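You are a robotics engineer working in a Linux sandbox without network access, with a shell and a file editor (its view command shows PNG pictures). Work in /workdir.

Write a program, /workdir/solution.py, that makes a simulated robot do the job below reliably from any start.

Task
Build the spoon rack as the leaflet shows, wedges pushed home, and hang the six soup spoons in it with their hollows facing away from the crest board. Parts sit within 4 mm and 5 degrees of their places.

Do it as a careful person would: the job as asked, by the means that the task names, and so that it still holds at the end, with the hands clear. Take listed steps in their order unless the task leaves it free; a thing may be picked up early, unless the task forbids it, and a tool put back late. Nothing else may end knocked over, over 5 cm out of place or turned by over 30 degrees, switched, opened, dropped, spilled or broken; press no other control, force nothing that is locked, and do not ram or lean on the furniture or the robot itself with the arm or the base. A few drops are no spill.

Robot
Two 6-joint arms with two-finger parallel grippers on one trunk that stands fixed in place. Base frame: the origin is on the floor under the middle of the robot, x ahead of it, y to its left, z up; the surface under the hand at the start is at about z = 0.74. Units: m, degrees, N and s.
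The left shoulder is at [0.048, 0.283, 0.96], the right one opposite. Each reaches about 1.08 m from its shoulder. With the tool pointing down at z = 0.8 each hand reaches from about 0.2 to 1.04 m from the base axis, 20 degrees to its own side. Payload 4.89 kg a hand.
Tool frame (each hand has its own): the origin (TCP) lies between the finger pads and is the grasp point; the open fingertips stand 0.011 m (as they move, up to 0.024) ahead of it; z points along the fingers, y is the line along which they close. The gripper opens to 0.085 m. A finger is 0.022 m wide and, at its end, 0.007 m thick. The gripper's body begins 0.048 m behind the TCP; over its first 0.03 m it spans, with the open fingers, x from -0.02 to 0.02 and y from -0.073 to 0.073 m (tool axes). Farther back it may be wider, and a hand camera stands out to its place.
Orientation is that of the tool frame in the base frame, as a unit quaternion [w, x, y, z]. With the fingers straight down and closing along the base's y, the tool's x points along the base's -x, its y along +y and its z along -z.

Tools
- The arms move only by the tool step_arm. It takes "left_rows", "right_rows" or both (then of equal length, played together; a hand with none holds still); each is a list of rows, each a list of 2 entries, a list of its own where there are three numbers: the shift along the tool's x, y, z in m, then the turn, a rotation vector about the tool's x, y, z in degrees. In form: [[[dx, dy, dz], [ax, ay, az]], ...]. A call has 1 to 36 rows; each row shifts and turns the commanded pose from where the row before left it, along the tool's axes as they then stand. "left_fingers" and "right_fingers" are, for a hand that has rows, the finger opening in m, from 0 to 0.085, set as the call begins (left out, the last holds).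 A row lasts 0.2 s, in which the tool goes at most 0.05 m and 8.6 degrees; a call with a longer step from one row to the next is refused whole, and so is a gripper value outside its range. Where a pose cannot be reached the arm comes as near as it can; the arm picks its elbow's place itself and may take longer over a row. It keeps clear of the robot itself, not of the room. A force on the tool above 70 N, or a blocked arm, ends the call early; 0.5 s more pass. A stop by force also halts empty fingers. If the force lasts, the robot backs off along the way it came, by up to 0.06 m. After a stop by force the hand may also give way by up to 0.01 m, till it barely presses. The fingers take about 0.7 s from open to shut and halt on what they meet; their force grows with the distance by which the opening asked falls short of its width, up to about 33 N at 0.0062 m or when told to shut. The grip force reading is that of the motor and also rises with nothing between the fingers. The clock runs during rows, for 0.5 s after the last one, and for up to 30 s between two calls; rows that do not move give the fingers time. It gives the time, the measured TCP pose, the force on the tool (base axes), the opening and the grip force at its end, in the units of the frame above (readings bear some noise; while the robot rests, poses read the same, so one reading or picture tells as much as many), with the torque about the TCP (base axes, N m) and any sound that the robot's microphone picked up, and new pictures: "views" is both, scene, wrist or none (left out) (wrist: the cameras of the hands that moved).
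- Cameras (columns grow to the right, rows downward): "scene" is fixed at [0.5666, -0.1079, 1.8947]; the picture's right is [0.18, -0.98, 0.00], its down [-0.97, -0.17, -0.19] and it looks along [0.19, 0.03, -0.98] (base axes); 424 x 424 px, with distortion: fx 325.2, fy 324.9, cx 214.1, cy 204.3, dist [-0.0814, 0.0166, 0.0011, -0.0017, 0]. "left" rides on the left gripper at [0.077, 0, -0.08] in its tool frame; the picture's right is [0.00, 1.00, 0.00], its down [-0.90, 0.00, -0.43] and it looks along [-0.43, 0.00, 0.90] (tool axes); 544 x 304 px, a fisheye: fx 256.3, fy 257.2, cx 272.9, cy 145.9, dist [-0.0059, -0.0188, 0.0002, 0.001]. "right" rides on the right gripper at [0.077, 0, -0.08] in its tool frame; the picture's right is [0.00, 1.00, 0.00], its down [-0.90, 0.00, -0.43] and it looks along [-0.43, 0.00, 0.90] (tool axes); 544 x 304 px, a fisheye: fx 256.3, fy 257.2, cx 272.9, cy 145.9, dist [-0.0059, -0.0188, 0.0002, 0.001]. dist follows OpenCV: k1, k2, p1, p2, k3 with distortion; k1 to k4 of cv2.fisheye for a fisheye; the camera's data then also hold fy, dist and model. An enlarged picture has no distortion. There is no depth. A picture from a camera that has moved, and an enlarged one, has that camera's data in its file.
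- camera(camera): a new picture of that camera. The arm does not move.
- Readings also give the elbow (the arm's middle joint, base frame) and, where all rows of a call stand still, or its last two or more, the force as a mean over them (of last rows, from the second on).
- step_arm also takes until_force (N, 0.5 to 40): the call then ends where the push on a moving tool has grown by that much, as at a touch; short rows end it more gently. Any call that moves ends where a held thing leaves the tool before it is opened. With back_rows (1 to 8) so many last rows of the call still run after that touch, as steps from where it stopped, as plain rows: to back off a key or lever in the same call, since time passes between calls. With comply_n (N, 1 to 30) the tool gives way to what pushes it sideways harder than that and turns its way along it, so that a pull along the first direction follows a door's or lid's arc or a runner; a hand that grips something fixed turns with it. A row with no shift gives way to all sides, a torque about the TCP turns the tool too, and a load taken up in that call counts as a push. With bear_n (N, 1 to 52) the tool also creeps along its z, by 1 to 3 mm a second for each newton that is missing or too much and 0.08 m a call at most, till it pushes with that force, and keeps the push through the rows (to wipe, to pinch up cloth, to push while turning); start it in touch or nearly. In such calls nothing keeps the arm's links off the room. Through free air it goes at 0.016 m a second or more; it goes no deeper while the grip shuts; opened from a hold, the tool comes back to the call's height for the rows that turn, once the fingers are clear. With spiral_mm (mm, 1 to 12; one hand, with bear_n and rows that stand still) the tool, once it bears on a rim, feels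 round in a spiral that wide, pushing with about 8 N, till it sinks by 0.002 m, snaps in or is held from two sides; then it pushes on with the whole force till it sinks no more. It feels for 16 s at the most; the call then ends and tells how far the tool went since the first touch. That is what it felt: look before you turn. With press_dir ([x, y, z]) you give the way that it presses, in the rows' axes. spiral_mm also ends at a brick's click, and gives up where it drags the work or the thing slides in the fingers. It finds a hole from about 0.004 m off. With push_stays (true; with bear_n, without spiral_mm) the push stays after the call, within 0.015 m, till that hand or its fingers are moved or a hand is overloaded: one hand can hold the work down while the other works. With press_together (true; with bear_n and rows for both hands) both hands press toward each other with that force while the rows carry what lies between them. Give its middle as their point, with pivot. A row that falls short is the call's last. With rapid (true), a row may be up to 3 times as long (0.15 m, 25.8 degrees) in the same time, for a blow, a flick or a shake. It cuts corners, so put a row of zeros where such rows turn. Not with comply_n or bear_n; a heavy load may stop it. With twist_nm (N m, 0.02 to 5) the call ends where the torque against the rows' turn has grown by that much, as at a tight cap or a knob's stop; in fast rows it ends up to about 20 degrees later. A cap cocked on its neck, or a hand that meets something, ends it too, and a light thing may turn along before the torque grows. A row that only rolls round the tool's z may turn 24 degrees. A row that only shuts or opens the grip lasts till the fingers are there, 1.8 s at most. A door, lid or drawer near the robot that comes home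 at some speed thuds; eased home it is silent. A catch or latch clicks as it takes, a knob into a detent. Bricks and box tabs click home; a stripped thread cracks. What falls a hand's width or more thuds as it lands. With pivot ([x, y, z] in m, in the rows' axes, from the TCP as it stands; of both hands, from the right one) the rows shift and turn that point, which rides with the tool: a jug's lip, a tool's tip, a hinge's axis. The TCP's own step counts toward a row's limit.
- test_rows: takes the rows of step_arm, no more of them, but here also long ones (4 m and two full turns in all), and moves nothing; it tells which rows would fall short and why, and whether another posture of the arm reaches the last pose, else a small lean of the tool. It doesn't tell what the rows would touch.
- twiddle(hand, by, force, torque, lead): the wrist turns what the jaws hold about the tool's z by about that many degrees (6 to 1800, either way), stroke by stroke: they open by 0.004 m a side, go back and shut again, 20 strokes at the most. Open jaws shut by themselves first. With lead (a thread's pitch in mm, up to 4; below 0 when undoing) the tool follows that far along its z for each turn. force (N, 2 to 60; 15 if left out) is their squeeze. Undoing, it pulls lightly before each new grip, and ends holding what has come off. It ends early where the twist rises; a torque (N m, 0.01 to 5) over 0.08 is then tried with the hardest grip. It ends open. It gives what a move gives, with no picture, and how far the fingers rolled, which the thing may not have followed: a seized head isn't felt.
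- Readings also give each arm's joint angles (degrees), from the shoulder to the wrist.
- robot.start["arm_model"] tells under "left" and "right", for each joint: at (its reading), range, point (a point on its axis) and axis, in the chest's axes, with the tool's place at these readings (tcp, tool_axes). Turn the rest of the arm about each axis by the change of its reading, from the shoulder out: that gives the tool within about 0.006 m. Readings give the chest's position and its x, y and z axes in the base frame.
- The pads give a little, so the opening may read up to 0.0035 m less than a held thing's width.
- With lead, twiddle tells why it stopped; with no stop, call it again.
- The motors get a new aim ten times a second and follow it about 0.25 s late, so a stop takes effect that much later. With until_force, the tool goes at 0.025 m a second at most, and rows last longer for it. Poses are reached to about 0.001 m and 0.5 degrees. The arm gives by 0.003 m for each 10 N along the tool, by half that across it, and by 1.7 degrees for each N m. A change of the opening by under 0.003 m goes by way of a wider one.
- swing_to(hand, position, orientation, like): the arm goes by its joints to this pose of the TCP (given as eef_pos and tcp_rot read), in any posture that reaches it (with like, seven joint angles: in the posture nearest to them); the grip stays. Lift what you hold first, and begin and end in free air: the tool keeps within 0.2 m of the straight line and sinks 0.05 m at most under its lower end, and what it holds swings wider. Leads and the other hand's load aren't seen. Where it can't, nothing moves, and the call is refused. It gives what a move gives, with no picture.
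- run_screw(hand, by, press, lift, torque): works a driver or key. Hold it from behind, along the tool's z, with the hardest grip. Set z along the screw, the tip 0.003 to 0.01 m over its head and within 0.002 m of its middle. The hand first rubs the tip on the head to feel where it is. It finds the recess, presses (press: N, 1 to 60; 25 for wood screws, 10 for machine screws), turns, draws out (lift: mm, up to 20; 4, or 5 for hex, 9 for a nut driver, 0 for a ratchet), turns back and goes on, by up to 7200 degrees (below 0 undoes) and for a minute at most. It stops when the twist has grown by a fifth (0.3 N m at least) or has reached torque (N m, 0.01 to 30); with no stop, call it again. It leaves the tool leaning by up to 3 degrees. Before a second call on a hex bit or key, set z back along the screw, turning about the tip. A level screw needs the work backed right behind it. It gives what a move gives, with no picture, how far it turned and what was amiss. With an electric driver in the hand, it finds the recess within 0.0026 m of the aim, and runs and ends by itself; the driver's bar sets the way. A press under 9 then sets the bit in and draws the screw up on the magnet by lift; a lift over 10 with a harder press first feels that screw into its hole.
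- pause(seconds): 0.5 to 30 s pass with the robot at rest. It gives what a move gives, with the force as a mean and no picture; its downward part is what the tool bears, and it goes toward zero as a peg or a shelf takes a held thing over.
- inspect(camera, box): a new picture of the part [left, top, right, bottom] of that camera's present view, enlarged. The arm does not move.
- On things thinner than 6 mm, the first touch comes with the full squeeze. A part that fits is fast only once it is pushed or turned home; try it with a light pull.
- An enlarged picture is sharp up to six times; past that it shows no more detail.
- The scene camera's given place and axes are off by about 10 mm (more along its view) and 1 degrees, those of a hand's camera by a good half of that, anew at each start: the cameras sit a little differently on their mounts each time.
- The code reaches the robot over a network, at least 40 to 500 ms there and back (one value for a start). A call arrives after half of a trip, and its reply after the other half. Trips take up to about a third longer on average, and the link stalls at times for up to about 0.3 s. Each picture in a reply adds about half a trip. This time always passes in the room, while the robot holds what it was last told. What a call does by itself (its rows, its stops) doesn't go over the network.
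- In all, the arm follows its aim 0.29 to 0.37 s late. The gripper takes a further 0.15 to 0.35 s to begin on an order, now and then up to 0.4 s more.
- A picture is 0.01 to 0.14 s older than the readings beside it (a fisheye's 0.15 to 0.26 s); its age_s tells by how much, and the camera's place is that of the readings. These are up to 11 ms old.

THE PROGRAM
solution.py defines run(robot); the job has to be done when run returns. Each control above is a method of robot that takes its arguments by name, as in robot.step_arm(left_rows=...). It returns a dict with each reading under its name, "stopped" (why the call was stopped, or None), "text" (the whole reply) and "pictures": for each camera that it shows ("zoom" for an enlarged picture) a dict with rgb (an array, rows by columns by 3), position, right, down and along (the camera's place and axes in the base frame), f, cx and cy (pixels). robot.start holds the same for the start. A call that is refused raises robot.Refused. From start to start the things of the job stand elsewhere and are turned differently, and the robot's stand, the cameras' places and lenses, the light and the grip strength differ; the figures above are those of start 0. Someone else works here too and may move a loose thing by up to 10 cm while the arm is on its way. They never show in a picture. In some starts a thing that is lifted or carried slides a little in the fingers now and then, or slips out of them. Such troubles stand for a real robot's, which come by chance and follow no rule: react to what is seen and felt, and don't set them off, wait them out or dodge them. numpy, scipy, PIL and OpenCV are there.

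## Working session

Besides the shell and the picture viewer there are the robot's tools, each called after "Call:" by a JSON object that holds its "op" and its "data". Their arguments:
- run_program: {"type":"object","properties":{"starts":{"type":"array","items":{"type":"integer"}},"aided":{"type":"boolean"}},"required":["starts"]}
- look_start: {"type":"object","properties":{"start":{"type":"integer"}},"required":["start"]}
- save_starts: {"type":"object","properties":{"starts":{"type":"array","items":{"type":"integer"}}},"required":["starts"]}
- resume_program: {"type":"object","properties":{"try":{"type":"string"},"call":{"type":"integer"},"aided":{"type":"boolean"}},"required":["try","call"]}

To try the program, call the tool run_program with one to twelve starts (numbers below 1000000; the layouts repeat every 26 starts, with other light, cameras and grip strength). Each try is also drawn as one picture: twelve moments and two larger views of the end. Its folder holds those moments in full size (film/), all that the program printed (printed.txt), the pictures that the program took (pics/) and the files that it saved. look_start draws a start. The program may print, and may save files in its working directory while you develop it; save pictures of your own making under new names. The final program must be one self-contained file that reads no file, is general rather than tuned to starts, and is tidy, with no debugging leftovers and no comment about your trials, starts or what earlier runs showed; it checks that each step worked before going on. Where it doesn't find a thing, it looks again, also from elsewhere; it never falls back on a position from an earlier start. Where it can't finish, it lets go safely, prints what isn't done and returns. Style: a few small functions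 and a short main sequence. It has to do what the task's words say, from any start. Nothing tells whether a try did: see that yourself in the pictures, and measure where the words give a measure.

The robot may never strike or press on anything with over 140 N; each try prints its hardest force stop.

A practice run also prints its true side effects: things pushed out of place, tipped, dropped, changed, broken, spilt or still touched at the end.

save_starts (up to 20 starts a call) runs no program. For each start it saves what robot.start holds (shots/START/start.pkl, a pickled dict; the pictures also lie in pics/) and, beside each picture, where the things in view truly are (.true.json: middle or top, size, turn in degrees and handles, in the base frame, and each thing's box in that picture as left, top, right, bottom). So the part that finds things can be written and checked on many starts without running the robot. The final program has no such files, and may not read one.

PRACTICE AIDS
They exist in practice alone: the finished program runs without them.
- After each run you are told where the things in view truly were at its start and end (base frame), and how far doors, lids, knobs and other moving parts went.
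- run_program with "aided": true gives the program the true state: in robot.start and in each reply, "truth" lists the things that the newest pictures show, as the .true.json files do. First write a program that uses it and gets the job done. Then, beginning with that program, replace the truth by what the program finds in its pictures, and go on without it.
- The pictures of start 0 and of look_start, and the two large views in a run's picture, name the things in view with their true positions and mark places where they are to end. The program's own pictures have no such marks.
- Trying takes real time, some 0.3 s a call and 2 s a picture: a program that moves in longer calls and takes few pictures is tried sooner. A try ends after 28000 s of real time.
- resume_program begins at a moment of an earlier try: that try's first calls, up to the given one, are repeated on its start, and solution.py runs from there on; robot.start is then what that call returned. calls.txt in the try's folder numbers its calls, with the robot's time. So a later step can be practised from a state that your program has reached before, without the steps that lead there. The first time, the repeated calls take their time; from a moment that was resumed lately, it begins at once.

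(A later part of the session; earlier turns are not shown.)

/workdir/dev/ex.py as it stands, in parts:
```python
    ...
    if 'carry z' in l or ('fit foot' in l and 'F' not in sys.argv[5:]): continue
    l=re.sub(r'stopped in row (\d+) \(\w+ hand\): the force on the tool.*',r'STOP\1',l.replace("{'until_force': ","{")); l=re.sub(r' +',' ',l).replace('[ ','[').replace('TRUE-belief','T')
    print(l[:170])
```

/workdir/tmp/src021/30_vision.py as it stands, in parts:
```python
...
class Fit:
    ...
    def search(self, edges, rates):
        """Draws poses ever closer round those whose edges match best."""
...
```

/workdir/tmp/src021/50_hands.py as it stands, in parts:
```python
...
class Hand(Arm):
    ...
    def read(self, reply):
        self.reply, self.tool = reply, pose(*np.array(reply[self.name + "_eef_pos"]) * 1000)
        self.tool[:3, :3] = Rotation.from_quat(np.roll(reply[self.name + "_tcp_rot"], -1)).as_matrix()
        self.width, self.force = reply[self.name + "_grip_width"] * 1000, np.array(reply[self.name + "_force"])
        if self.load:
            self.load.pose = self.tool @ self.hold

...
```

```bash
cd /workdir && sed -n 127,258p runs/021_start81/log.txt | grep -v "fit foot\|carry z" | sed -e "s/{'until_force': /u/; s/ (left hand): the force.*//; s/  */ /g" | cut -c1-130
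```

```text
 l #109 t330 n7 u5} at [840.9 244.1 922.6] err [-0. 0.5 -1.3] 0.4 F [ 0.7 -0.3 0.3] w34.3 
 l #110 t331 n1 u5} at [841. 243.1 923.1] err [-0. 0. -1.5] 0.2 F [-0.2 0.4 -0.7] w34.3 
 l #111 t333 n5 u5} at [842.6 243.1 910.3] err [-0.8 0.6 -0.5] 0.2 F [-0.4 -0.4 0. ] w34.3 
 l #112 t334 n1 u5} at [843.6 242.1 910.3] err [-0.6 -0.1 0.1] 0.3 F [-0.2 -0.2 0. ] w34.3 
 l #113 t336 n1 u5} at [844.5 243.1 909.4] err [ 0.4 0.4 -0.4] 0.3 F [ 0.5 -0.6 -0.1] w34.3 
 l #114 t337 n1 u5} at [842.9 243. 909.9] err [-0.5 0.5 -0.1] 0.3 F [ 0.2 0.9 -0.2] w34.3 
 l #115 t339 n1 open 0.0 at [842.9 243. 910. ] err [-0.5 0.5 -0. ] 0.3 F [-0.5 0.1 -0.1] w10.1 
 l #116 t341 n6 at [843.2 241.3 943.5] err [-0.2 -1.2 -0.5] 0.3 F [-1. -0.8 -1.3] w10.1 
 - insert #116 cpu56
 l #117 t351 n14 u2.5} at [844.2 32.1 952.7] err [-0.7 -1. -0.4] 0.3 F [-1.2 0.5 -0.8] w10.1 
 - peck 0 0 #117 cpu57
 l #119 t354 n6 u5} at [844.4 32.8 931.5] err [-0.5 -0.8 -0.2] 0.4 F [ 0.5 0.6 -1.6] w10.1 
 l #120 t356 n1 u5} at [844.8 33.3 931.6] err [ 0. -0.4 -0.5] 0.2 F [-0.1 0. -1.7] w10.1 
 l #121 t358 n10 u5} at [844.9 33.7 922.6] err [ 0.1 -0. -0.2] 0.3 F [ 1.1 -0.7 -2.2] w10.1 stopped in row 10
 l #122 t360 n3 at [845.3 36.2 938.4] err [0.5 2.5 1. ] 0.2 F [-0.1 -0.3 -1.9] w10.1 
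 - regrip #122 cpu57
 l #123 t362 n6 at [844.5 34.7 971.3] err [-0.3 1. -0.1] 0.2 F [ 0.4 -0.1 -2.3] w10.1 
 l #124 t364 n3 at [843.7 21.6 978.9] err [-0.4 0.7 -0.9] 0.3 F [ 0. 0.1 -1.6] w10.1 
 l #125 t365 n1 u5} at [845. 21.7 980.4] err [0.7 1.1 0.1] 0.4 F [ 0.5 0.4 -2. ] w10.1 
 l #126 t366 n1 u5} at [844. 20.5 980.3] err [0.3 0.4 0.4] 0.2 F [ 0. 0.4 -0.9] w10.1 
 l #127 t372 n26 u2.5} at [844. 20.2 925.1] err [ 0.3 0.1 -0. ] 0.2 F [1.1 0.9 0.2] w10.1 stopped in row 25
 l #128 t373 n1 open 15.0 at [844.9 20. 925.5] err [ 1.2 -0.1 0.4] 0.2 F [ 0.3 0. -0.5] w15.3 
 fit side [38] sup 0.74 seen 115 [ 0.2 -0. 0. -0. 0.1 -0. ] TRUE-belief [-0.5 -0.4 -0. ] yaw 0.3 tilt 0/0 
 l #130 t376 n1 u5} at [843.6 21.2 924.6] err [0.8 0.5 0. ] 0.3 F [ 0.2 -0.2 -0.2] w15.3 
 l #131 t378 n1 open 0.0 at [843.7 21. 924.7] err [0.9 0.3 0.1] 0.4 F [ 0.6 -0.3 0.6] w10.1 
 l #132 t379 n3 at [843.8 21.2 936.3] err [ 1. 0.5 -0.3] 0.5 F [ 0.1 -0.1 -0.7] w10.1 
 - peck 0 0 #132 cpu57
 l #134 t382 n4 u5} at [844.3 31.7 931.4] err [ 0.7 -0.7 -0.5] 0.3 F [ 0.7 -0.7 -1.8] w10.1 
 l #135 t383 n1 u5} at [844.3 32.8 931.7] err [ 0.5 -0.5 -0.4] 0.1 F [-0.8 -0.7 -2.5] w10.1 
 l #136 t386 n10 u5} at [845.1 34.5 922.9] err [1.3 1.2 0.1] 0.4 F [-0.1 -0.6 -0.2] w10.1 stopped in row 9
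 l #137 t388 n3 at [845.1 33.4 937. ] err [1.3 0.1 0.3] 0.3 F [-0.1 0.8 -1.4] w10.1 
 - peck 0.0 0.8 #137 cpu57
 l #139 t390 n2 u5} at [844. 34.5 931.8] err [0.7 1.1 0.3] 0.3 F [-0.3 0.6 -0.9] w10.1 
 l #140 t391 n1 u5} at [845.1 33.4 931.4] err [1.4 0.7 0. ] 0.3 F [ 0.1 0.6 -1.5] w10.1 
 l #141 t394 n10 u5} at [844.9 32.9 922.8] err [ 1.2 0.2 -0.2] 0.2 F [ 1.3 -0.2 0.7] w10.1 stopped in row 9
 l #142 t396 n3 at [844.9 33.9 937.9] err [1.2 1.2 1. ] 0.2 F [ 0.4 -0.2 -1.9] w10.1 
 - peck -0.0 -0.8 #142 cpu57
 l #144 t398 n2 u5} at [843.6 31.9 931.5] err [0.2 1. 0.7] 0.3 F [-0.1 0.5 -0.7] w10.1 
 l #145 t399 n1 u5} at [844.8 31.9 931.8] err [0.8 1. 0.9] 0.2 F [ 0.3 0. -1.9] w10.1 
 l #146 t402 n10 u5} at [845.3 31.7 922.4] err [ 1.3 0.8 -0.1] 0.5 F [-0.8 -0.5 -2. ] w10.1 stopped in row 9
 l #147 t404 n3 at [845.6 30.3 938.1] err [ 1.6 -0.6 1.2] 0.5 F [ 0.1 -0.3 -1.2] w10.1 
 - peck 2.5 0.0 #147 cpu57
 l #149 t406 n2 u5} at [846.2 33. 931.7] err [0.9 0. 1.2] 0.3 F [-0.2 0.1 -1.4] w10.1 
 l #150 t409 n10 u5} at [846.3 34.1 923.3] err [1. 1.1 0.2] 0.2 F [-0.3 -0.6 -0.3] w10.1 stopped in row 9
 l #151 t410 n3 at [846.9 33.3 936.6] err [1.6 0.3 0. ] 0.3 F [ 0. -0.2 -1.7] w10.1 
 - peck -2.5 -0.0 #151 cpu57
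 l #153 t413 n2 u5} at [843. 33.3 931.3] err [ 2.6 0.7 -0.5] 0.4 F [ 0. 0.3 -0.8] w10.1 
 l #154 t414 n1 u5} at [840.9 32.8 932.3] err [1.1 0.5 0.2] 0.5 F [-0.2 0.3 -0.7] w10.1 
 l #155 t415 n1 u5} at [841.1 33. 932.5] err [0.5 0.7 0.8] 0.6 F [-0.1 -0.7 -1.7] w10.1 
 l #156 t416 n1 u5} at [842.2 33.1 932.3] err [1. 0.8 1. ] 0.6 F [-0.8 0.4 -2. ] w10.1 
 l #157 t419 n10 u5} at [843.4 33.1 924.4] err [2.2 0.8 0.1] 0.5 F [ 0.6 -0.3 0.6] w10.1 stopped in row 8
 l #158 t420 n3 at [843.4 33.5 937.1] err [2.2 1.2 0.2] 0.4 F [ 0.3 -0.2 -1.8] w10.1 
 - peck 0.0 1.6 #158 cpu57
 l #160 t423 n2 u5} at [845.6 33.8 932.2] err [2.7 0.8 0.7] 0.3 F [ 1. 0.2 -2.9] w10.1 
 l #161 t424 n1 u5} at [844.6 33.6 931.4] err [2.2 0.3 0.2] 0.5 F [-0.9 0.2 -2.4] w10.1 
 l #162 t425 n1 u5} at [844.7 33.8 931.2] err [ 2.1 0.1 -0.1] 0.4 F [-0.7 0. -2. ] w10.1 
 l #163 t426 n1 u5} at [843.9 34.8 931.5] err [ 1.1 0.8 -0.1] 0.5 F [-0.4 0.2 -1.8] w10.1 
 l #164 t429 n10 u5} at [845.7 35.1 922.2] err [ 2.9 1.1 -0.1] 0.6 F [ 0.7 -1.7 -2.2] w10.1 stopped in row 10
 l #165 t431 n3 at [845.2 34.7 936.1] err [ 2.4 0.7 -0.8] 0.5 F [ 0.6 0. -1.4] w10.1 
 - regrip #165 cpu57
 l #166 t433 n6 at [846.5 34.5 970.3] err [ 3.7 0.5 -0.6] 0.5 F [-0.6 0.5 -2.1] w10.1 
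 l #167 t435 n3 at [846.7 20.7 980.1] err [2.2 0.1 0.3] 0.3 F [ 0.1 0.2 -2.2] w10.1 
 l #168 t436 n1 u5} at [845.8 20.7 980.4] err [2.5 0.1 0.7] 0.3 F [ 0.6 -0.5 -1. ] w10.1 
 l #169 t437 n1 u5} at [843.8 20.6 979.5] err [1.4 0. 0.2] 0.6 F [-0.2 -0.7 -1.8] w10.1 
 l #170 t443 n26 u2.5} at [845.3 20.5 925.2] err [ 2.9 -0.1 0.2] 0.6 F [ 0.9 0.8 -1.5] w10.1 stopped in row 25
 l #171 t444 n1 open 15.0 at [844.2 20.3 925.5] err [ 1.8 -0.3 0.5] 0.3 F [ 0.3 -0.1 -0.2] w15.3 
 fit side [45] sup 0.75 seen 125 [ 0.4 1.6 -0. 0. 0.2 -0. ] TRUE-belief [-0.5 1.2 -0. ] yaw -0.5 tilt 0/0 
 l #173 t447 n1 u5} at [845. 20.2 924.4] err [ 0.8 -0. 0. ] 0.4 F [0.4 0.3 0.7] w15.3 
 l #174 t448 n1 u5} at [846.5 20.3 925.1] err [1.5 0.2 0.4] 0.3 F [ 0.2 -0.1 -0.7] w15.3 
 l #175 t450 n1 open 0.0 at [846.5 20.3 924.8] err [1.5 0.2 0.1] 0.3 F [ 0. 0.3 -0.7] w10.0 
 l #176 t452 n3 at [845.4 20.5 936.2] err [ 0.4 0.4 -0.5] 0.3 F [ 0.1 0.1 -1.5] w10.0 
 - peck -0.0 -1.6 #176 cpu57
 l #178 t454 n3 u5} at [846.6 31.9 933. ] err [1.5 1. 1.1] 0.3 F [ 0.8 0.7 -1.7] w10.0 
 l #179 t456 n1 u5} at [845.7 31.9 931.4] err [1.4 1.4 0.4] 0.3 F [ 0.3 0.9 -1.6] w10.0 
 l #180 t457 n1 u5} at [845.5 30.8 931.6] err [1.3 0.7 0.3] 0.4 F [ 1.2 0.5 -1.8] w10.0 
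 l #181 t459 n10 u5} at [846.2 29.8 924.7] err [ 2. -0.3 -0. ] 0.4 F [-0.3 -0.2 0. ] w10.0 stopped in row 8
 l #182 t461 n3 at [847.3 30.8 937.4] err [3.1 0.7 0.6] 0.4 F [ 0.3 0.7 -1.9] w10.0 
 - peck 5 0 #182 cpu57
 l #184 t463 n2 u5} at [850.7 32.2 931.5] err [1.9 0.5 0.8] 0.4 F [-0.1 -0.1 -1.7] w10.0 
 l #185 t466 n10 u5} at [850.5 31.6 924.7] err [ 1.7 -0.1 0.1] 0.4 F [0.7 0.1 0.5] w10.0 stopped in row 9
 l #186 t468 n3 at [850.8 32.9 936.5] err [ 2. 1.2 -0.3] 0.4 F [-0.1 -0.4 -2.3] w10.0 
 - peck -5 0 #186 cpu58
 l #188 t470 n3 u5} at [841.9 33.6 931.4] err [ 2.9 1.7 -0.4] 0.3 F [-0.2 0.9 -2. ] w10.0 
 l #189 t472 n1 u5} at [841.1 32.7 932. ] err [ 2.7 1.2 -0. ] 0.4 F [ 0.5 0.6 -1.9] w10.0 
 l #190 t474 n10 u5} at [839.8 32.3 924.8] err [1.4 0.8 0.2] 0.4 F [-1.1 -1. 0.2] w10.0 stopped in row 9
 l #191 t476 n3 at [839.9 33.4 936.4] err [ 1.5 1.9 -0.3] 0.4 F [ 0.6 -0.2 -1.9] w10.0 
 - peck 0.0 2.4 #191 cpu58
 l #193 t478 n2 u5} at [846.4 34.3 932.1] err [2.4 0.9 0.5] 0.5 F [-0.7 0.6 -1.3] w10.0 
 l #194 t480 n1 u5} at [845.6 35. 931.9] err [2.1 0.9 0.5] 0.6 F [-0.9 -0.2 -2.2] w10.0 
 l #195 t482 n10 u5} at [846.8 34.3 924.7] err [ 3.3 0.2 -0.1] 0.6 F [0.4 0.6 0.7] w10.0 stopped in row 8
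 l #196 t483 n3 at [846.5 34.2 937. ] err [ 3. 0.1 -0.1] 0.6 F [-0.8 -0.8 -1.8] w10.0 
 - peck -0.0 -2.4 #196 cpu58
 l #198 t486 n2 u5} at [845. 31.1 932.8] err [2.5 0.8 1.4] 0.6 F [ 0.1 0.1 -1.7] w10.0 
 l #199 t487 n1 u5} at [845.2 30. 932.1] err [2.3 0.2 1.4] 0.4 F [ 0.8 1.4 -1.6] w10.0 
 l #200 t488 n1 u5} at [846.1 29.9 931.3] err [ 2.9 -0.1 0.8] 0.4 F [ 0.5 -1. -1.3] w10.0 
 l #201 t490 n1 u5} at [846.2 29.9 931.6] err [ 3.3 -0.4 0.8] 0.5 F [-0.6 -0.3 -0.7] w10.0 
 l #202 t491 n1 u5} at [845.4 31. 932.3] err [2.9 0.4 1.4] 0.5 F [-0.1 0. -2.5] w10.0 
 l #203 t492 n1 u5} at [845.4 30.8 930.9] err [2.8 0.5 0.3] 0.6 F [ 0.4 0.2 -1.3] w10.0 
 l #204 t495 n10 u5} at [847. 31.7 916.4] err [ 4.4 1.4 -0.2] 0.5 F [ 0.6 2.4 -0.4] w10.0 
 l #205 t498 n9 u10} at [845.8 30.9 904.8] err [3.2 0.6 0.2] 0.6 F [-0.5 0.6 -0.4] w10.0 stopped in row 9
 l #206 t499 n1 open 20.0 at [845.8 31. 904.8] err [3.2 0.7 0.2] 0.5 F [0.1 0.1 0.7] w20.4 
 l #207 t501 n4 at [839.1 32.1 945. ] err [3.1 1.3 0.9] 0.5 F [ 0. -0.7 -0.2] w20.4 
```

```bash
cd /workdir && cat > tmp/s1.py <<'E'
import re,glob
for f in sorted(glob.glob('/workdir/runs/019_*/log.txt')+glob.glob('/workdir/runs/02*_*/log.txt')):
    T=open(f).read()
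    for blk in re.split(r'\n(?===)',T):
        if not re.match(r'== fill [018] ',blk) or 'regrip' not in blk: continue
        out=[]
        for sub in re.split(r'\n(?= - )',blk):
            h=sub.split('\n')[0].split()
            if h[1] not in('peck','regrip'): continue
            S=[(l, [float(x) for x in re.search(r' at \[(.*?)\]',l).group(1).split()]) for l in sub.split('\n') if ' at [' in l]
            st=['%.1f'%(p[2]%100) for l,p in S if 'stopped' in l]; g=['g%.1f'%(p[2]%100) for l,p in S if 'open 0.0' in l]
            out.append(('R' if h[1]=='regrip' else '')+'/'.join(st+g))
        print(f.split('/')[3],blk[8],' '.join(out))
E
python3 tmp/s1.py
```

```text
019_start26 1 22.8 R25.0/g25.0 23.6 23.3 
019_start27 8 92.0 R13.1/g92.3 92.4 77.2
019_start28 0 12.9 R15.8/g15.1 95.1
019_start29 1 22.5 R24.7/g24.2 22.7 4.2
019_start31 0 13.7 R16.1/g15.1 15.1 13.5 14.9 0.6
019_start31 8 94.7 R3.2/g79.8 
019_start32 1 23.4 R25.6/g25.4 
019_start36 8 2.2 R2.8/g83.6 15.2 15.3 15.2 15.3 15.6 15.7 15.4 15.2 16.6 1.6 16.5
019_start36 8 R23.7/g67.8 
019_start39 0 23.5 R25.1/g25.0 5.2
020_start34 1 22.4 R25.0/g25.2 
020_start46 0 25.6 R27.4/g22.4 20.5 
020_start50 8 99.6 R85.6/g82.3 82.3
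020_start55 1 22.7 R24.2/g24.9 
021_start61 0 13.8 R15.6/g15.4 
021_start65 1 23.7 R25.2/g25.4 
021_start67 8 4.5 R4.6/g5.7 6.5/6.4 R6.5/g6.1 5.4/5.2 R6.4/g6.1 6.3/6.2 R27.4/g5.8 5.6/5.5 R27.6/g5.4 5.5/5.2 R26.6/g5.0 5.2/5.2 R0.5/g90.4 91.3
021_start74 1 22.3 R25.3/g25.1 23.1 5.2
021_start77 1 22.7 R25.4/g25.3 23.4 
021_start78 1 22.5 R25.4/g25.0 23.4 
021_start79 0 22.9 R25.8/g25.4 5.5
021_start79 1 24.4 R25.6/g25.6 5.6
021_start81 1 22.6 R25.1/g24.7 22.9 22.8 22.4 23.3 24.4 22.2 R25.2/g24.8 24.7 24.7 24.8 24.7 4.8
```

```bash
cd /workdir && sed -n 667,860p runs/021_start67/log.txt | grep -E "peck|regrip|fit foot|sup 0.[6-9].* TRUE|stopped|open 0.0|TRUE rack" | sed -e "s/{'until_force': /u/; s/ (left hand): the force.*//; s/  */ /g; s/TRUE-belief/T/; s/F \[.*\] w/w/" | cut -c1-110 | head -66
```

```text
 - peck 0 0 #361 cpu92
 fit foot+ [105] sup 0.79 seen 201 [-0.6 0.2 -0. 0. 0. -0. ] T [-0.4 -0. 0. ] yaw 0.2 tilt 0/0 
 l #367 t954 n20 u10} at [ 907.4 9.9 1004.5] err [ 0.4 -0.6 0. ] 0.3 w7.7 stopped in row 15
 - regrip #368 cpu92
 l #372 t968 n42 u2.5} at [ 907.6 9.7 1004.6] err [ 0.4 -1.9 -0.2] 0.2 w7.7 stopped in row 35
 fit foot+ [106] sup 0.45 seen 474 [-1. 0.1 -0. 0. 0. 0. ] T [-0.3 -1. 0. ] yaw 0.2 tilt 0/0 
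 fit crest board [106] sup 0.81 seen 31 [ 9.3 0.1 -0. -0.1 -0. -0. ] T [-1.2 7.6 -1. ] yaw 0.2 tilt 0/0 
 l #376 t974 n1 open 0.0 at [ 909.3 2.2 1005.7] err [ 0.7 -2. 0.1] 0.1 w7.8 
 - peck 0 0 #377 cpu92
 fit foot+ [107] sup 0.78 seen 264 [ 0.1 0.2 -0. 0. -0. 0. ] T [-0.5 -0.9 0. ] yaw 0.2 tilt 0/0 
 l #382 t982 n10 u5} at [ 906.9 12.1 1006.5] err [-0.8 -1.4 -0.1] 0.4 w7.8 stopped in row 6
 l #383 t984 n11 u10} at [ 907. 12.5 1006.4] err [-0.7 -1. -0.2] 0.4 w7.8 stopped in row 5
 - regrip #384 cpu92
 l #389 t998 n42 u2.5} at [ 907.6 12.4 1006.5] err [-0.2 -0.2 -0.1] 0.2 w7.8 stopped in row 34
 fit foot+ [108] sup 0.45 seen 476 [-0.2 -0.1 -0. 0. -0. -0.1] T [-0.4 -1.1 0. ] yaw 0.4 tilt 0/0 
 fit crest board [108] sup 0.79 seen 28 [-2.7 0.1 -0. -0. 0. -0. ] T [-1.1 5. 0. ] yaw 0.2 tilt 0/0 
 l #393 t1004 n1 open 0.0 at [ 906.8 15.4 1006.1] err [ 0.2 -0.5 0.6] 0.3 w8.1 
 - peck 3 0 #394 cpu92
 fit foot+ [109] sup 0.74 seen 274 [-0. 0.1 -0. 0. -0. 0. ] T [-0.5 -1.2 0. ] yaw 0.3 tilt 0/0 
 l #398 t1010 n10 u5} at [ 907.4 10.4 1005.4] err [ 0.2 -0.5 0.1] 0.4 w8.1 stopped in row 6
 l #399 t1012 n10 u10} at [ 907.6 10. 1005.2] err [ 0.4 -0.9 -0.1] 0.3 w8.1 stopped in row 5
 - regrip #400 cpu93
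 l #406 t1027 n42 u2.5} at [ 906.8 13.3 1006.4] err [0.1 0.7 0.2] 0.2 w8.1 stopped in row 34
 fit foot+ [110] sup 0.46 seen 477 [-0.2 0.1 -0. 0. 0. 0.1] T [-0.6 -1.3 0. ] yaw 0.2 tilt 0/0 
 fit crest board [110] sup 0.71 seen 28 [-0.3 -0.2 -0. 0.1 0. 0. ] T [-0.2 5.3 0. ] yaw 0.3 tilt 0/0 
 l #409 t1032 n1 open 0.0 at [ 906.9 13.4 1006.1] err [ 0.2 0.8 -0.1] 0.3 w7.9 
 - peck -3 0 #410 cpu93
 fit foot+ [111] sup 0.79 seen 280 [ 0.7 -0.1 -0. 0. -0. -0.1] T [-0.6 -0.6 0. ] yaw 0.3 tilt 0/0 
 l #413 t1038 n10 u5} at [ 906.7 15.4 1006.3] err [0.4 0.3 0. ] 0.2 w7.9 stopped in row 7
 l #414 t1040 n11 u10} at [ 906.5 15.5 1006.2] err [ 0.2 0.4 -0.1] 0.1 w7.9 stopped in row 6
 - regrip #415 cpu93
 l #420 t1052 n42 u2.5} at [ 907.3 12.1 1027.4] err [0.1 0.7 0.2] 0.2 w7.9 stopped in row 26
 fit foot+ [112] sup 0.73 seen 429 [-0.5 -0.3 -0. 0. -0. -0. ] T [-0.2 -1. 0. ] yaw 0.3 tilt 0/0 
 fit crest board [112] sup 0.74 seen 61 [ 0.2 -0.3 -0. -0.4 -0. 0. ] T [-0.4 5.3 0. ] yaw 0.3 tilt 0/0 
 l #424 t1058 n1 open 0.0 at [ 907.4 11.8 1005.8] err [0.2 0.7 0.5] 0.3 w7.8 
 - peck 0.0 1.4 #425 cpu93
 fit foot+ [113] sup 0.76 seen 266 [-0.1 0.3 -0. 0. -0. -0.1] T [-0.5 -1.1 0. ] yaw 0.4 tilt 0/0 
 l #430 t1066 n10 u5} at [ 907.8 12.5 1005.6] err [-1.1 0.6 0.2] 0.3 w7.8 stopped in row 6
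 l #431 t1068 n10 u10} at [ 908. 12.2 1005.5] err [-0.9 0.3 0.1] 0.3 w7.8 stopped in row 5
 - regrip #432 cpu93
 l #436 t1079 n42 u2.5} at [ 907.2 12.9 1027.6] err [ 0.2 0.4 -0.1] 0.2 w7.8 stopped in row 26
 fit foot+ [114] sup 0.69 seen 427 [ 0. -0.2 -0. 0. -0. 0.2] T [-0.3 -1.1 0. ] yaw 0.1 tilt 0/0 
 fit crest board [114] sup 0.72 seen 61 [-1.9 -0.4 -0. -0.5 0. 0. ] T [-0.7 4.8 0. ] yaw 0.4 tilt 0/1 
 l #440 t1086 n1 open 0.0 at [ 907.3 14. 1005.4] err [ 0.6 0.1 -0.1] 0.2 w8.0 
 - peck -0.0 -1.4 #441 cpu94
 fit foot+ [115] sup 0.76 seen 273 [ 0.3 0.3 -0. 0. -0. -0.1] T [-0.6 -0.8 0. ] yaw 0.3 tilt 0/0 
 l #445 t1092 n10 u5} at [ 906. 11.1 1005.5] err [ 1. -0.1 -0.1] 0.8 w8.0 stopped in row 6
 l #446 t1094 n11 u10} at [ 906.4 11.5 1005.2] err [1.4 0.3 0.1] 0.8 w8.0 stopped in row 6
 - regrip #447 cpu94
 l #452 t1107 n42 u2.5} at [ 906.9 12.7 1026.6] err [ 0.1 0.5 -0.2] 0.6 w8.0 stopped in row 26
 fit foot+ [116] sup 0.67 seen 425 [-0.1 -0.9 -0. 0. -0. 0.2] T [ 0.3 -0.8 0. ] yaw 0.1 tilt 0/0 
 fit crest board [116] sup 0.61 seen 57 [-4.7 -0.7 -0. 0.2 0. 0. ] T [-0.1 -0.8 0. ] yaw 0.3 tilt 0/0 
 l #457 t1115 n1 open 0.0 at [ 905.6 16.4 1005. ] err [-0.6 -0.3 -0.7] 0.5 w7.9 
 - peck 6 0 #458 cpu94
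 fit foot+ [117] sup 0.75 seen 272 [ 0.2 0.3 -0. 0. -0. -0.1] T [-0.1 -0.7 0. ] yaw 0.2 tilt 0/0 
 l #462 t1122 n10 u5} at [ 908. 6.4 1005.2] err [-0. 0.4 -0. ] 0.5 w7.9 stopped in row 6
 l #463 t1124 n11 u10} at [ 907.9 6.8 1005.2] err [-0.1 0.8 -0. ] 0.5 w7.9 stopped in row 6
 - regrip #464 cpu94
 l #468 t1138 n42 u2.5} at [ 907.4 12.4 1000.5] err [ 0.7 0.2 -0.1] 0.1 w7.9 stopped in row 36
 fit foot+ [118] sup 0.61 seen 479 [ 0. 0.3 -0. 0. -0. -0.1] T [-0.4 -0.7 0. ] yaw 0.3 tilt 0/0 
 fit crest board [118] sup 0.63 seen 40 [ 2.6 0.4 -0. -0.3 -0. -0. ] T [ 0. 2.3 -0. ] yaw 0.2 tilt 0/0 
 l #473 t1145 n1 open 0.0 at [908. 9.3 990.4] err [ 0.2 -0.3 0.4] 0.6 w7.7 
 - peck -6 0 #474 cpu95
 fit foot+ [119] sup 0.74 seen 274 [ 0.3 -0. -0. 0. -0. -0. ] T [-0.4 -0.5 0. ] yaw 0.3 tilt 0/0 
 l #479 t1153 n10 u5} at [906. 16.9 991.3] err [ 0.5 -2. -0.1] 1.0 w7.7 stopped in row 5
 fit foot+ [120, 121] sup 0.78 seen 1236 [-2.1 0.2 -0. -0. -0. 0.3] T [-0.2 -0.6 0. ] yaw -0.0 tilt 0/0 
```

```bash
cd /workdir && for s in 61 78; do awk '/== fill 10 /,/== fill 11 /' runs/021_start$s/log.txt | grep -E "grasp|peck|stopped|open |TRUE rack|fit long.*\[[0-9]+\] |fit long.*, [0-9]+, [0-9]+\]|fit foot" | sed -e "s/{'until_force': /u/; s/ (right hand): the force.*//; s/  */ /g; s/TRUE-belief/T/" | cut -c1-150; echo; done; grep -B6 -A3 "out of reach" runs/021_start68/log.txt | cut -c1-330 | head -24
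```

```text
 - grasp long ash spoon right w25 at[46 0 -5] lean0 tw0 bank0 cam[ 1. -0.] cost 0.0 to seat #373 cpu76
 r #374 t1004 n22 open 41.0 at [ 700. -396.1 817.5] err [ 0.5 -0.2 -1. ] 0.3 F [ 0.9 0.3 -0.5] w41.5 
 fit long ash spoon [109] sup 0.73 seen 152 [ 0.4 -0. 0.1 0.2 0.6 0.1] T [-0.1 -0.1 -0.1] yaw 0.5 tilt 0/1 roll 0 afloat -0.6
 fit long ash spoon [107, 108, 109] sup 0.75 seen 484 [ 0.2 -0. 0.3 1.9 0.2 0.1] T [-0.3 -0.1 -0.3] yaw 0.5 tilt 0/2 roll 2 afloat -0.1
 fit long ash spoon [107, 108, 109] sup 0.72 seen 484 [ 0.3 -0.1 0. -0. -0. -0. ] T [-0.6 -0.1 -0. ] yaw 0.5 tilt 0/0 roll 0 afloat -0.0
 r #379 t1012 n1 open 0.0 at [ 699.3 -396.2 778.8] err [-0.4 0.1 1. ] 0.2 F [-0.8 1.1 0.6] w25.0 
 - peck 0 0 #381 cpu76
 fit long ash spoon [110] sup 0.76 seen 111 [ 0.5 0. 0.9 0.2 -0.1 0.2] T [-1.5 -0.4 -0.6] yaw 15.2 tilt 90/90 
 fit foot+ [110] sup 0.65 seen 92 [-0.7 2.7 -0. -0. -0. 0. ] T [-1.6 -0.6 0. ] yaw -0.4 tilt 0/0 
 r #384 t1027 n10 u3} at [ 867.7 -26.1 1012.7] err [-0.6 -0.4 -0. ] 0.2 F [ 0.2 -0.4 1.1] w25.0 stopped in row 8
 - peck 2.5 0.0 #385 cpu77
 fit long ash spoon [111] sup 0.75 seen 111 [ 0.4 -0.1 0.6 0.2 0. 0.2] T [-1.1 0.2 -0.4] yaw -22.6 tilt 90/90 
 fit foot+ [111] sup 0.64 seen 150 [-1.7 -0. -0. -0. -0. -0.7] T [-1.5 -2.2 0. ] yaw 0.3 tilt 0/0 
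 r #391 t1037 n10 u3} at [ 870.8 -23.7 1012.7] err [-0.4 0.1 0.1] 0.1 F [0.9 0.4 0.6] w25.0 stopped in row 9
 - peck -2.5 -0.0 #392 cpu77
 fit long ash spoon [112] sup 0.68 seen 111 [ 0.3 -0.1 0.7 0.2 0. 0.2] T [-1.2 0.2 0. ] yaw -29.9 tilt 90/90 
 fit foot+ [112] sup 0.67 seen 150 [-0.4 0.4 -0. -0. -0. -0.1] T [-1.9 -2.7 0. ] yaw 0.5 tilt 0/0 
 r #400 t1057 n1 open 46.0 at [866.5 -24. 940.1] err [-0.4 -0.4 -1.3] 0.2 F [-0.7 0.4 0.2] w46.4 
 fit foot+ [113, 114] sup 0.74 seen 1493 [ 2.4 -2.7 -0. 0. -0. 0.9] T [ 0.8 -0.2 0. ] yaw -0.4 tilt 0/0 
 TRUE rack: sp[ 54.5 12.1 145. ] y102 t89 sp[-55.6 11.9 144. ] y-157 t91

 - grasp long ash spoon right w25 at[46 0 -5] lean0 tw0 bank0 cam[ 1. -0.] cost 0.0 to seat #475 cpu115
 r #476 t1254 n25 open 41.0 at [ 751. -301.8 819.2] err [1.1 0.5 0.7] 0.2 F [ 0.8 -0.9 0.7] w41.1 
 fit long ash spoon [137] sup 0.79 seen 150 [ 0.7 -0.4 0. 0.2 0.7 0.2] T [ 0.7 0. -0. ] yaw -0.0 tilt 0/1 roll 0 afloat -0.7
 fit long ash spoon [135, 136, 137] sup 0.75 seen 452 [ 0.2 -0.2 0.3 0.4 0.3 0.1] T [ 0.3 0.2 -0.3] yaw 0.0 tilt 0/1 roll 0 afloat 0.0
 fit long ash spoon [135, 136, 137] sup 0.75 seen 456 [ 0.4 -0.1 0. -0. -0. -0.1] T [-0.1 0.3 -0. ] yaw 0.1 tilt 0/0 roll 0 afloat -0.0
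 r #480 t1261 n1 open 0.0 at [ 749.6 -302.1 779. ] err [ 0. -0.1 0.8] 0.4 F [ 0. -1. -0.8] w24.7 
 - peck 0 0 #482 cpu116
 fit long ash spoon [138] sup 0.72 seen 110 [ 0.6 0.1 1.2 0.1 -0.1 -0.4] T [-1.7 -0.7 -0.4] yaw -26.5 tilt 90/90 
 fit foot+ [138] sup 0.72 seen 82 [-0.9 3.3 -0. -0. -0. 0.1] T [-2.6 -1.4 0. ] yaw 0.1 tilt 0/0 
 r #486 t1277 n10 u3} at [ 871.4 105.6 1012.7] err [ 0.4 -0.1 -0.1] 0.4 F [0.8 0.2 0.9] w24.7 stopped in row 8
 - peck 2.5 0.0 #487 cpu116
 fit long ash spoon [139] sup 0.75 seen 110 [ 0.4 0.1 1. -0.2 0.5 -0.4] T [-1.3 -0.4 -0.8] yaw 40.2 tilt 90/90 
 fit foot+ [139] sup 0.79 seen 133 [-0.3 -1. -0. -0. -0. -0.4] T [-1.5 -1.6 0. ] yaw 0.4 tilt 0/0 
 r #495 t1289 n10 u3} at [ 872.9 105.4 1012.7] err [-0. -0.6 -0.2] 0.4 F [1.2 0.2 0.9] w24.7 stopped in row 8
 - peck -2.5 -0.0 #496 cpu116
 fit long ash spoon [140] sup 0.66 seen 110 [ 0.6 0.1 1. -0.1 0.4 -0.4] T [-1.7 -0.8 -0.5] yaw 29.2 tilt 90/90 
 fit foot+ [140] sup 0.79 seen 135 [-0.2 -0.5 -0. -0. -0. -0.1] T [-1.1 -1.7 0. ] yaw 0.5 tilt 0/0 
 r #504 t1310 n1 open 46.0 at [867.8 106.2 940.3] err [ 0.2 -0.6 -1.2] 0.3 F [ 0.9 -0.3 -0.1] w46.3 
 fit foot+ [141, 142] sup 0.78 seen 1798 [ 1.5 -1.9 0. 0. -0. 0.4] T [ 0.7 -0.1 0. ] yaw 0.1 tilt 0/0 
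 TRUE rack: sp[ 55.3 12.2 144. ] y-154 t91 sp[-54.2 11.8 144. ] y-166 t91

     l #570 t1327 n1  {'until_force': 5} at [601.9 835.2 780.3] err [0.4 1.1 0.3] 0.4 F [ 1.2 -0.1  0. ] w38.9   
     l #571 t1328 n5  {'until_force': 5} at [606.4 833.7 766.9] err [0.2 0.1 0.1] 0.3 F [-0.5 -0.8  0.4] w38.9   
     l #572 t1330 n1 open 0.0  at [606.3 833.7 766.8] err [ 0.1  0.1 -0. ] 0.5 F [-0.2 -1.5  0.1] w24.7   
     l #573 t1332 n6   at [605.6 834.5 800.6] err [-0.6  0.9 -0.2] 0.5 F [-0.6  0.6  0.1] w24.7   
 - insert  #573 cpu166
     carry z [57, 145, 246, 256, 214, 191, 163, 125, 93, 133, 198, 218]
     l #574 t1338 n35   at [340.4 577.8 855.3] err [0. 0. 0.] 0.0 F [ 1.   0.7 -0.6] w24.7  ["left hand out of reach, approached as far as the arm can: row 26 (row 26: the arm would meet the robot's body; short by 0.015 m and 5.0 degrees)"] 
!! TROUBLE the left arm was stopped: out of reach
== review  #574 cpu167
     carry z [87, 86, 90, 97, 109, 115, 90, 76, 70, 74, 117, 166, 244]
     l #575 t1344 n26   at [ 748.2  376.3 1044.9] err [-1.9  0.8  2.4] 0.1 F [-0.5 -0.3 -1. ] w24.7   
```

```bash
cd /workdir && cat > tmp/s2.py <<'E'
import re,glob,collections,numpy as np
D=collections.defaultdict(list)
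for f in sorted(glob.glob('/workdir/runs/02*_*/log.txt')):
    last=None; part=None; first=False
    for l in open(f):
        if l.startswith('== fill'): part=' '.join(l.split()[3:-2])[-5:]; n=0
        if l.startswith(' - peck'): n+=1; first=n==1
        m=re.search(r'fit foot\+? \[(.*?)\] sup (\S+) seen (\d+).*TRUE-belief \[(.*?)\]',l)
        if m:
            T=np.array(m.group(4).split(),float)[:2]
            if first and last is not None: D[part].append((np.hypot(*last),np.hypot(*T),float(m.group(3)),float(m.group(2))))
            first=False; last=T
for k,v in D.items():
    v=np.array(v); print(k,len(v),'before',np.percentile(v[:,0],[50,90,100]).round(1),'after',np.percentile(v[:,1],[50,90,100]).round(1),'seen',np.percentile(v[:,2],[0,10,50]),'sup',np.percentile(v[:,3],[0,10,50]))
E
python3 tmp/s2.py; sed -n '/^class Fit/,/^def /p' src/30_vision.py
```

```text
 side 38 before [0.4 0.8 0.9] after [0.6 1.  1.8] seen [117.  139.6 167. ] sup [0.67  0.844 0.905]
shelf 48 before [0.5 0.7 1.1] after [0.6 1.  1.3] seen [  0.  105.5 221.5] sup [0.    0.717 0.82 ]
wedge 97 before [0.8 1.8 3. ] after [0.7 1.3 2.9] seen [247. 277. 360.] sup [0.5   0.646 0.74 ]
board 23 before [0.5 1.  1.1] after [0.6 1.2 1.8] seen [ 58. 187. 285.] sup [0.6   0.672 0.77 ]
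spoon 139 before [0.4 0.9 1.4] after [0.8 2.1 3.4] seen [ 68.  101.2 426. ] sup [0.45 0.58 0.74]
class Fit:
    """Moves things as one piece, about and along the axes of a pivot, till their edges lie on those in the views.

    Afterwards support is the share of the edges found, seen their length in samples, and motion what was done.
    """

    def __init__(self, things, views, spread, others=(), pivot=None):
        self.things, self.views, self.spread = things, views, np.array(spread, float)
        self.others = [other for other in others if other not in things]
        self.pivot = things[0].pose @ pose(*things[0].shape.centre) if pivot is None else pivot
        self.start, self.state = [thing.pose for thing in things], np.zeros(6)
        self.motion, self.support, self.seen = np.eye(4), 0, 0
        edges, rates = self.observe(2)
        if len(rates) < 12:
            return
        reach = np.clip(np.percentile(norm(rates * self.spread, axis=1), 80) * 2.5, 4, 60)
        self.search(*self.observe(np.ceil(reach)))
        for reach in (5, 3, 2.5, 2.5):
            self.refine(*self.observe(reach), reach / 4)

    def moved(self, state):
        return self.pivot @ pose(*state) @ inv(self.pivot)

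    def place(self, state):
        self.state, self.motion = state, self.moved(state)
        for thing, start in zip(self.things, self.start):
            thing.pose = self.motion @ start

    def observe(self, reach):
        """The edges in all views, and by how many pixels each moves across itself with each of the six numbers."""
        edges = [Edges(view, self.things, self.others, reach) for view in self.views]
        steps = [self.moved(self.state + 0.1 * axis) @ inv(self.motion) for axis in np.eye(6)]
        rates = [np.stack([((e.view.pixels(carry(step, e.points)) - e.pixels) * e.normals).sum(1) * 10
                           for step in steps], 1) for e in edges]
        return edges, np.concatenate(rates)

    def search(self, edges, rates):
        """Draws poses ever closer round those whose edges match best."""
        slopes, weights = (np.concatenate([getattr(e, name) for e in edges]) for name in ("slopes", "weights"))
        every = slice(None, None, len(slopes) // 500 + 1)
        slopes, weights, rates = slopes[every], weights[every], rates[every] * self.spread
        marks = slopes / (slopes + 0.6)
        marks = np.pad(marks - marks.mean(1, keepdims=True), ((0, 0), (1, 1))) * weights[:, None]
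        width, random = marks.shape[1], np.random.default_rng(0)
        draws = random.normal(size=(4000, 6)) * 1.2
        for blur in np.geomspace(max(width / 24, 2), 1.5, 6):
            blurred = ndimage.gaussian_filter1d(marks, blur, axis=1) * blur ** 0.5
            index = np.clip(np.rint(2 * draws @ rates.T + width // 2), 0, width - 1).astype(int)
            score = blurred[np.arange(len(marks)), index].sum(1) / weights.sum() - 0.004 * (draws ** 2).sum(1)
            best = draws[np.argsort(-score)[:40]]
            pairs = best[random.integers(40, size=(3, 1500))]
            draws = np.r_[best, pairs[0] + 0.5 * (pairs[1] - pairs[2]) * random.random((1500, 1))]
        self.place(best[0] * self.spread)

    def refine(self, edges, rates, scale):
        offsets, marked = np.concatenate([e.nearest() for e in edges], 1)
        weights, step = np.concatenate([e.weights for e in edges]), np.zeros(6)
        rates, state = rates * self.spread, self.state / np.maximum(self.spread, 1e-9)
        for _ in range(5):
            trust = weights * marked / (1 + ((offsets - rates @ step) / scale) ** 2)
            step = np.linalg.solve(rates.T * trust @ rates + np.eye(6), rates.T @ (trust * offsets) - state)
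        self.place(self.state + step * self.spread)
        self.seen = weights.sum()
        self.support = (weights * marked * (abs(offsets - rates @ step) < 1.3)).sum() / max(self.seen, 8)


def calibrate(views, foot):
```

```bash
cd /workdir && cat src/40_arms.py
```

```text
# ---------------------------------------------------------------- the arms

SHOULDER, UPPER, FORE, OFFSET, WRIST, FLANGE = np.array([60, -420, 960]), 425, 392, 134, 100, 242
LIMITS = np.array([(-165, 165), (-90, 107), (8, 158), (-60, 268), (18, 162), (-172, 172)])
RAISE = np.array([0, 1, 0, 1, 0, 0])


def fingertip(opening):
    """How far the fingertips stand ahead of the tool's origin."""
    return np.sqrt(57 ** 2 - (opening / 2 - 5) ** 2) - 33


def gripper_balls(opening):
    """Balls (x, y, z, radius) in the tool's frame that fill the fingers and their links, then the rest."""
    half, tip, swing = opening / 2, fingertip(opening), opening / 85
    knuckle, elbow = np.array([half + 25, tip - 51]), np.array([55 + 7 * swing, -64 - 23 * swing])
    finger = [(x, half + y, tip, 0) for x in (-11, 11) for y in (0, 7)]
    finger += [(x, half + 3.5, tip - 3.5, 3.5) for x in (-7.5, 0, 7.5)]
    finger += [(x, half + 6.8, tip - z, 6.8) for x in (-5, 5) for z in (12, 21, 30)]
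    finger += [(x, half + 9, tip - 44, 9) for x in (-11, 0, 11)] + [(x, *knuckle, 9) for x in (-6, 6)]
    finger += [(0, *(knuckle + (elbow - knuckle) * t), 14) for t in (0.5, 1)] + [(0, 22, -69, 22)]
    body = [(0, 0, -69, 22), (0, 0, -112, 44), (0, 0, -150, 45), (0, 0, -195, 50), (-42, 0, -94, 20), (-42, 0, -112, 20),
            (81, 0, -99, 25), (56, 0, -112, 16)]
    return np.array(finger + [(x, -y, z, r) for x, y, z, r in finger] + body, float)


def placed(poses, balls):
    """The balls carried by each of the poses."""
    points = balls[..., :3] @ np.swapaxes(poses[..., :3, :3], -1, -2) + poses[..., None, :3, 3]
    return np.concatenate([points, np.broadcast_to(balls[..., 3:], points.shape[:-1] + (1,))], -1)


def folded(tools, links):
    """Whether the gripper's knuckles or camera come too near the arm's own forearm and wrist."""
    bulges = placed(tools, np.array([(0, 62, -87, 14), (0, -62, -87, 14), (-42, 0, -94, 20), (81, 0, -99, 25)]))
    bulges, links = bulges[..., None, :], links[..., None, 5:15, :]
    return (norm((bulges - links)[..., :3], axis=-1) - (bulges + links)[..., 3]).min((-2, -1)) < 22


class Arm:
    """Kinematics of an arm in its usual posture; the left one mirrors the right. All methods take batches."""

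    def __init__(self, name):
        self.name, self.mirror = name, np.diag([1, 1 if name == "right" else -1, 1, 1])

    def joints(self, tools):
        """Joint angles for tool poses; out of reach, the elbow's angle is negative."""
        x, _, z, origin = np.moveaxis((self.mirror @ tools @ self.mirror)[..., :3, :], -1, 0)
        wrist = origin - FLANGE * z - SHOULDER
        away = np.maximum(norm(wrist[..., :2], axis=-1), OFFSET)
        pan = np.arctan2(wrist[..., 1], wrist[..., 0]) - np.arcsin(OFFSET / away)
        ahead = np.stack([np.cos(pan), np.sin(pan), 0 * pan], -1)
        pitch = np.arctan2(-(z * ahead).sum(-1), -z[..., 2])
        link = ahead * np.cos(pitch)[..., None] - Z * np.sin(pitch)[..., None]
        out, up = ((wrist - WRIST * link) * ahead).sum(-1), (wrist - WRIST * link)[..., 2]
        bend = (out ** 2 + up ** 2 - UPPER ** 2 - FORE ** 2) / (2 * UPPER * FORE)
        elbow = np.arccos(np.clip(bend, -1, 1)) - np.maximum(bend - 1, 0)
        lift = np.arctan2(out, up) - np.arctan2(FORE * np.sin(elbow), UPPER + FORE * np.cos(elbow))
        lean = np.arccos(np.clip((z * np.cross(Z, ahead)).sum(-1), -1, 1))
        spin = np.arctan2((x * np.cross(link, z)).sum(-1), -(x * link).sum(-1))
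        return np.degrees(np.stack([pan, lift, elbow, lift + elbow - pitch, lean, spin], -1))

    @staticmethod
    def slack(joints):
        """By how many degrees the joints stay within their limits."""
        return np.minimum(joints - LIMITS[:, 0], LIMITS[:, 1] - joints).min(-1)

    def chain(self, joints):
        """The tool poses at these joint angles, and balls that fill the arm."""
        pan, lift, elbow, wrist, lean, spin = np.moveaxis(np.radians(joints), -1, 0)[..., None]
        ahead, side = X * np.cos(pan) + Y * np.sin(pan), Y * np.cos(pan) - X * np.sin(pan)
        upper, fore, link = (ahead * np.sin(a) + Z * np.cos(a)
                             for a in (lift, lift + elbow, lift + elbow - wrist + np.pi / 2))
        z = np.cross(link, side) * -np.sin(lean) + side * np.cos(lean)
        x = np.cross(link, z) * np.sin(spin) - link * np.cos(spin)
        middle = SHOULDER + UPPER * upper
        end = middle + FORE * fore
        head = end + OFFSET * side + WRIST * link
        tools = np.zeros(x.shape[:-1] + (4, 4)) + np.eye(4)
        tools[..., :3, :] = np.stack([x, np.cross(z, x), z, head + FLANGE * z], -1)
        balls = [(SHOULDER + UPPER * t * upper + 138 * side, 66) for t in (0.3, 0.55, 0.8, 1)] + [(middle + 20 * side, 62)]
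        balls += [(middle + FORE * t * fore + 7 * side, 46) for t in (0.15, 0.3, 0.45, 0.6, 0.75, 0.88)]
        balls += [(end + s * side, 46) for s in (-15, 22, 60, 98)] + [(head - s * link, 46) for s in (0, 40, 80, 120)]
        balls += [(head + s * z, 46) for s in (-26, 22)]
        balls = np.stack([np.concatenate([point, 0 * pan + radius], -1) for point, radius in balls], -2)
        return self.mirror @ tools @ self.mirror, balls @ self.mirror
```

```bash
cd /workdir && export OMP_NUM_THREADS=1 OPENBLAS_NUM_THREADS=1 && cat dev/sub.py && sed -n '/^def matches/,/^$/p;/^def plan_view/,/^$/p' src/30_vision.py && grep -n "stocked\|room.stock" src/*.py | cut -c1-150; cat >> tmp/s2.py <<'E'
v=np.concatenate([np.array(v) for k,v in D.items() if k!='wedge']); q=v[:,2]*v[:,3]
for a,b in ((0,80),(80,110),(110,140),(140,200),(200,300),(300,999)):
    m=(q>=a)&(q<b); print(a,b,m.sum(),np.percentile(v[m,0],[50,90,100]).round(1),np.percentile(v[m,1],[50,90,100]).round(1))
E
python3 tmp/s2.py | tail -6; sed -n 70,100p dev/load.py; grep -h "crest" runs/019_start41/log.txt | tail -2 | cut -c1-200; ls runs/019_start41 runs/021_start81
```

```text
def sub(p,*pairs):
    p='/workdir/src/'+p; s=open(p).read()
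    for a,b in zip(pairs[::2],pairs[1::2]):
        assert s.count(a)==1,(p,a,s.count(a)); s=s.replace(a,b)
    open(p,'w').write(s)
def plan_view(views, material, points, hiding=()):
    """The likeness to a material at these points, mostly from the nearest view, and the highest in any view.

def matches(shape, image, cell):
    """Places in a plan view where the shape's outline fits, the best first: the score up to 1, x, y and angle."""
    half = int((shape.radius + 12) / cell)
    points = lattice((-half * cell,) * 2, ((half + 0.5) * cell,) * 2, cell, 0)
    middle, image = (shape.low + shape.high) / 2, np.pad(np.where(image < 0, 0.3, image), half)
    best, angles = -1.0, 0.0
    for angle in np.arange(0, 360 / len(shape.turns), 7.5 if shape.radius < 40 else 4):
        away = shape.field(carry(pose(*middle, rz=-angle), points))
        inside, border = away < 0, (away > 1.5) & (away < 11)
        score = cv2.matchTemplate(np.float32(image), np.float32(inside / inside.sum() - border / border.sum()), cv2.TM_CCORR)
        best, angles = np.maximum(score, best), np.where(score > best, angle, angles)
    peaks = np.argwhere((best == ndimage.maximum_filter(best, int(22 / cell))) & (best > 0.25))
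    return sorted([(best[row, column], column * cell, row * cell, angles[row, column]) for row, column in peaks])[::-1]

src/50_hands.py:235:    def stocked(self):
src/70_survey.py:166:    return min(places[places > carry(inv(room.bench), room.stock[0].centre)[1] + 130], default=room.length) - 5
src/70_survey.py:186:    room.stock = [thing for thing in room.stock if thing in room.things]
src/70_survey.py:208:    room.rack, room.stock, leaflet = (insist(room, shape, views) for shape in (FOOT, STAND, LEAFLET_HEM))
src/70_survey.py:218:    best_fit(room, room.stock, nearest(views + close, room.stock[0], 5), [flat(room.stock[0].pose, STAND.thick)], LEVEL)
src/80_tasks.py:26:    elif thing in room.stock:
src/80_tasks.py:27:        Fit(room.stocked(), views, LEVEL, room.things)
src/80_tasks.py:300:    for group in (room.rack, room.stocked()):
0 80 30 [0.5 1.  1.4] [1.8 2.7 3.4]
80 110 29 [0.4 0.7 1. ] [0.7 1.4 3.2]
110 140 27 [0.5 0.9 1. ] [0.8 1.3 1.8]
140 200 59 [0.5 0.7 1. ] [0.6 1.1 2.1]
200 300 27 [0.5 0.9 1.1] [0.6 0.9 1.2]
300 999 76 [0.5 0.9 1.2] [0.7 1.1 1.9]
    for hand in room.hands: hand.withdraw(); hand.lens.calibrated=not(s in(1,16) and hand.name=='right')
    room.wall=30; room.things=[Thing(NAMES[n],p) for n,p in D['things']]
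    room.rack=[t for t in room.things if t.shape is FOOT]; room.stock=[t for t in room.things if t.shape in (STAND,SIDE,CREST)]
    room.layers=[blanket(130,room.length),(Field(D['clutter'],CORNER,CELL),11)]
    for t,k in zip(room.things,D.get('seats',[])):
        if k is not None: t.seat=SEATS[k]; room.rack.append(t)
    return room
def blame(room,hand,tool,opening,skip):
    j=hand.joints(tool); sl=hand.slack(j)
    if sl<2: return -100+sl,'reach j%d'%np.argmin(np.minimum(j-LIMITS[:,0],LIMITS[:,1]-j))+'=%.0f'%j[np.argmin(np.minimum(j-LIMITS[:,0],LIMITS[:,1]-j))]
    b=np.r_[hand.chain(j)[1],placed(tool,gripper_balls(opening))]; loc=carry(inv(room.bench),b[:,:3]); c={'bench':loc[:,2],'wall':loc[:,1]+room.wall}
    for k,(f,h) in enumerate(room.layers): c['layer%d'%k]=extruded(f(loc),loc[:,2]-h)
    for k,t in enumerate(room.things):
        if t not in skip: c[t.shape.name+str(k)]=t.distance(b[:,:3])
    for o in room.hands:
        if o is not hand:
            idle=o.idle; c['other arm']=(spatial.distance.cdist(b[:,:3],idle[:,:3])-idle[:,3]).min(1)-15
    n=min(c,key=lambda n:(c[n]-b[:,3]).min()); g=c[n]-b[:,3]; i=g.argmin()
    return g[i],'%s ball%d(r%.0f) sl%.0f'%(n,i,b[i,3],sl)
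def why(room,shape,place,lift,skip,top=3):
    out=[]; G=GRIPS[shape]
    for hand in room.hands:
        for g in G.each:
            t=place@g.pose; r=[blame(room,hand,x,g.opening,skip) for x in (t,t@pose(z=-BACK),shifted(t,lift))]
            k=int(np.argmin([r[0][0],r[1][0]-6,r[2][0]-6])); out.append((r[k][0]-6*(k>0),'%s %s k%d %s'%(hand.name[0],gname(g),k,r[k][1])))
    return ' | '.join('%.0f %s'%o for o in sorted(out,reverse=True)[:top])
def gname(g): return 'w%.0f at%s lean%.0f tw%.0f b%d'%(g.width,(g.hold[:3,3]+g.hold[:3,2]*fingertip(g.width)).round().astype(int),tilt(g.hold@pose(rx=180)),abs(numbers(g.pose@inv(g.hold))[5]),g.bank)
def topview(room,extra=()):
    im=np.dstack([(room.layers[1][0].values<0)*120]*3).astype(np.uint8)
    for t,col in [(t,(255,100,0)) for t in room.things]+list(extra):
        for p in (carry(inv(room.bench)@t.pose,t.shape.points)[:,:2]-CORNER)/CELL: cv2.circle(im,tuple(p.astype(int)),0,col,-1)
   fit crest board [150, 151] sup 0.16 seen 333 [ 0.1 -1.1 -0.1  0.3 -0.1  0.1] TRUE-belief [ 127.9 -263.3   -6.4] yaw -76.6 tilt 0/0 
!! TROUBLE the crest board is not where it was
runs/019_start41:
calls.txt
film.png
log.pkl
log.txt
printed.txt
room.pkl
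room_review210.pkl
room_review403.pkl
room_review430.pkl
room_review458.pkl
room_review56.pkl
solution.py

runs/021_start81:
calls.txt
film
film.png
log.pkl
log.txt
pics
printed.txt
room.pkl
room_review292.pkl
room_review488.pkl
room_review516.pkl
room_review548.pkl
solution.py
```

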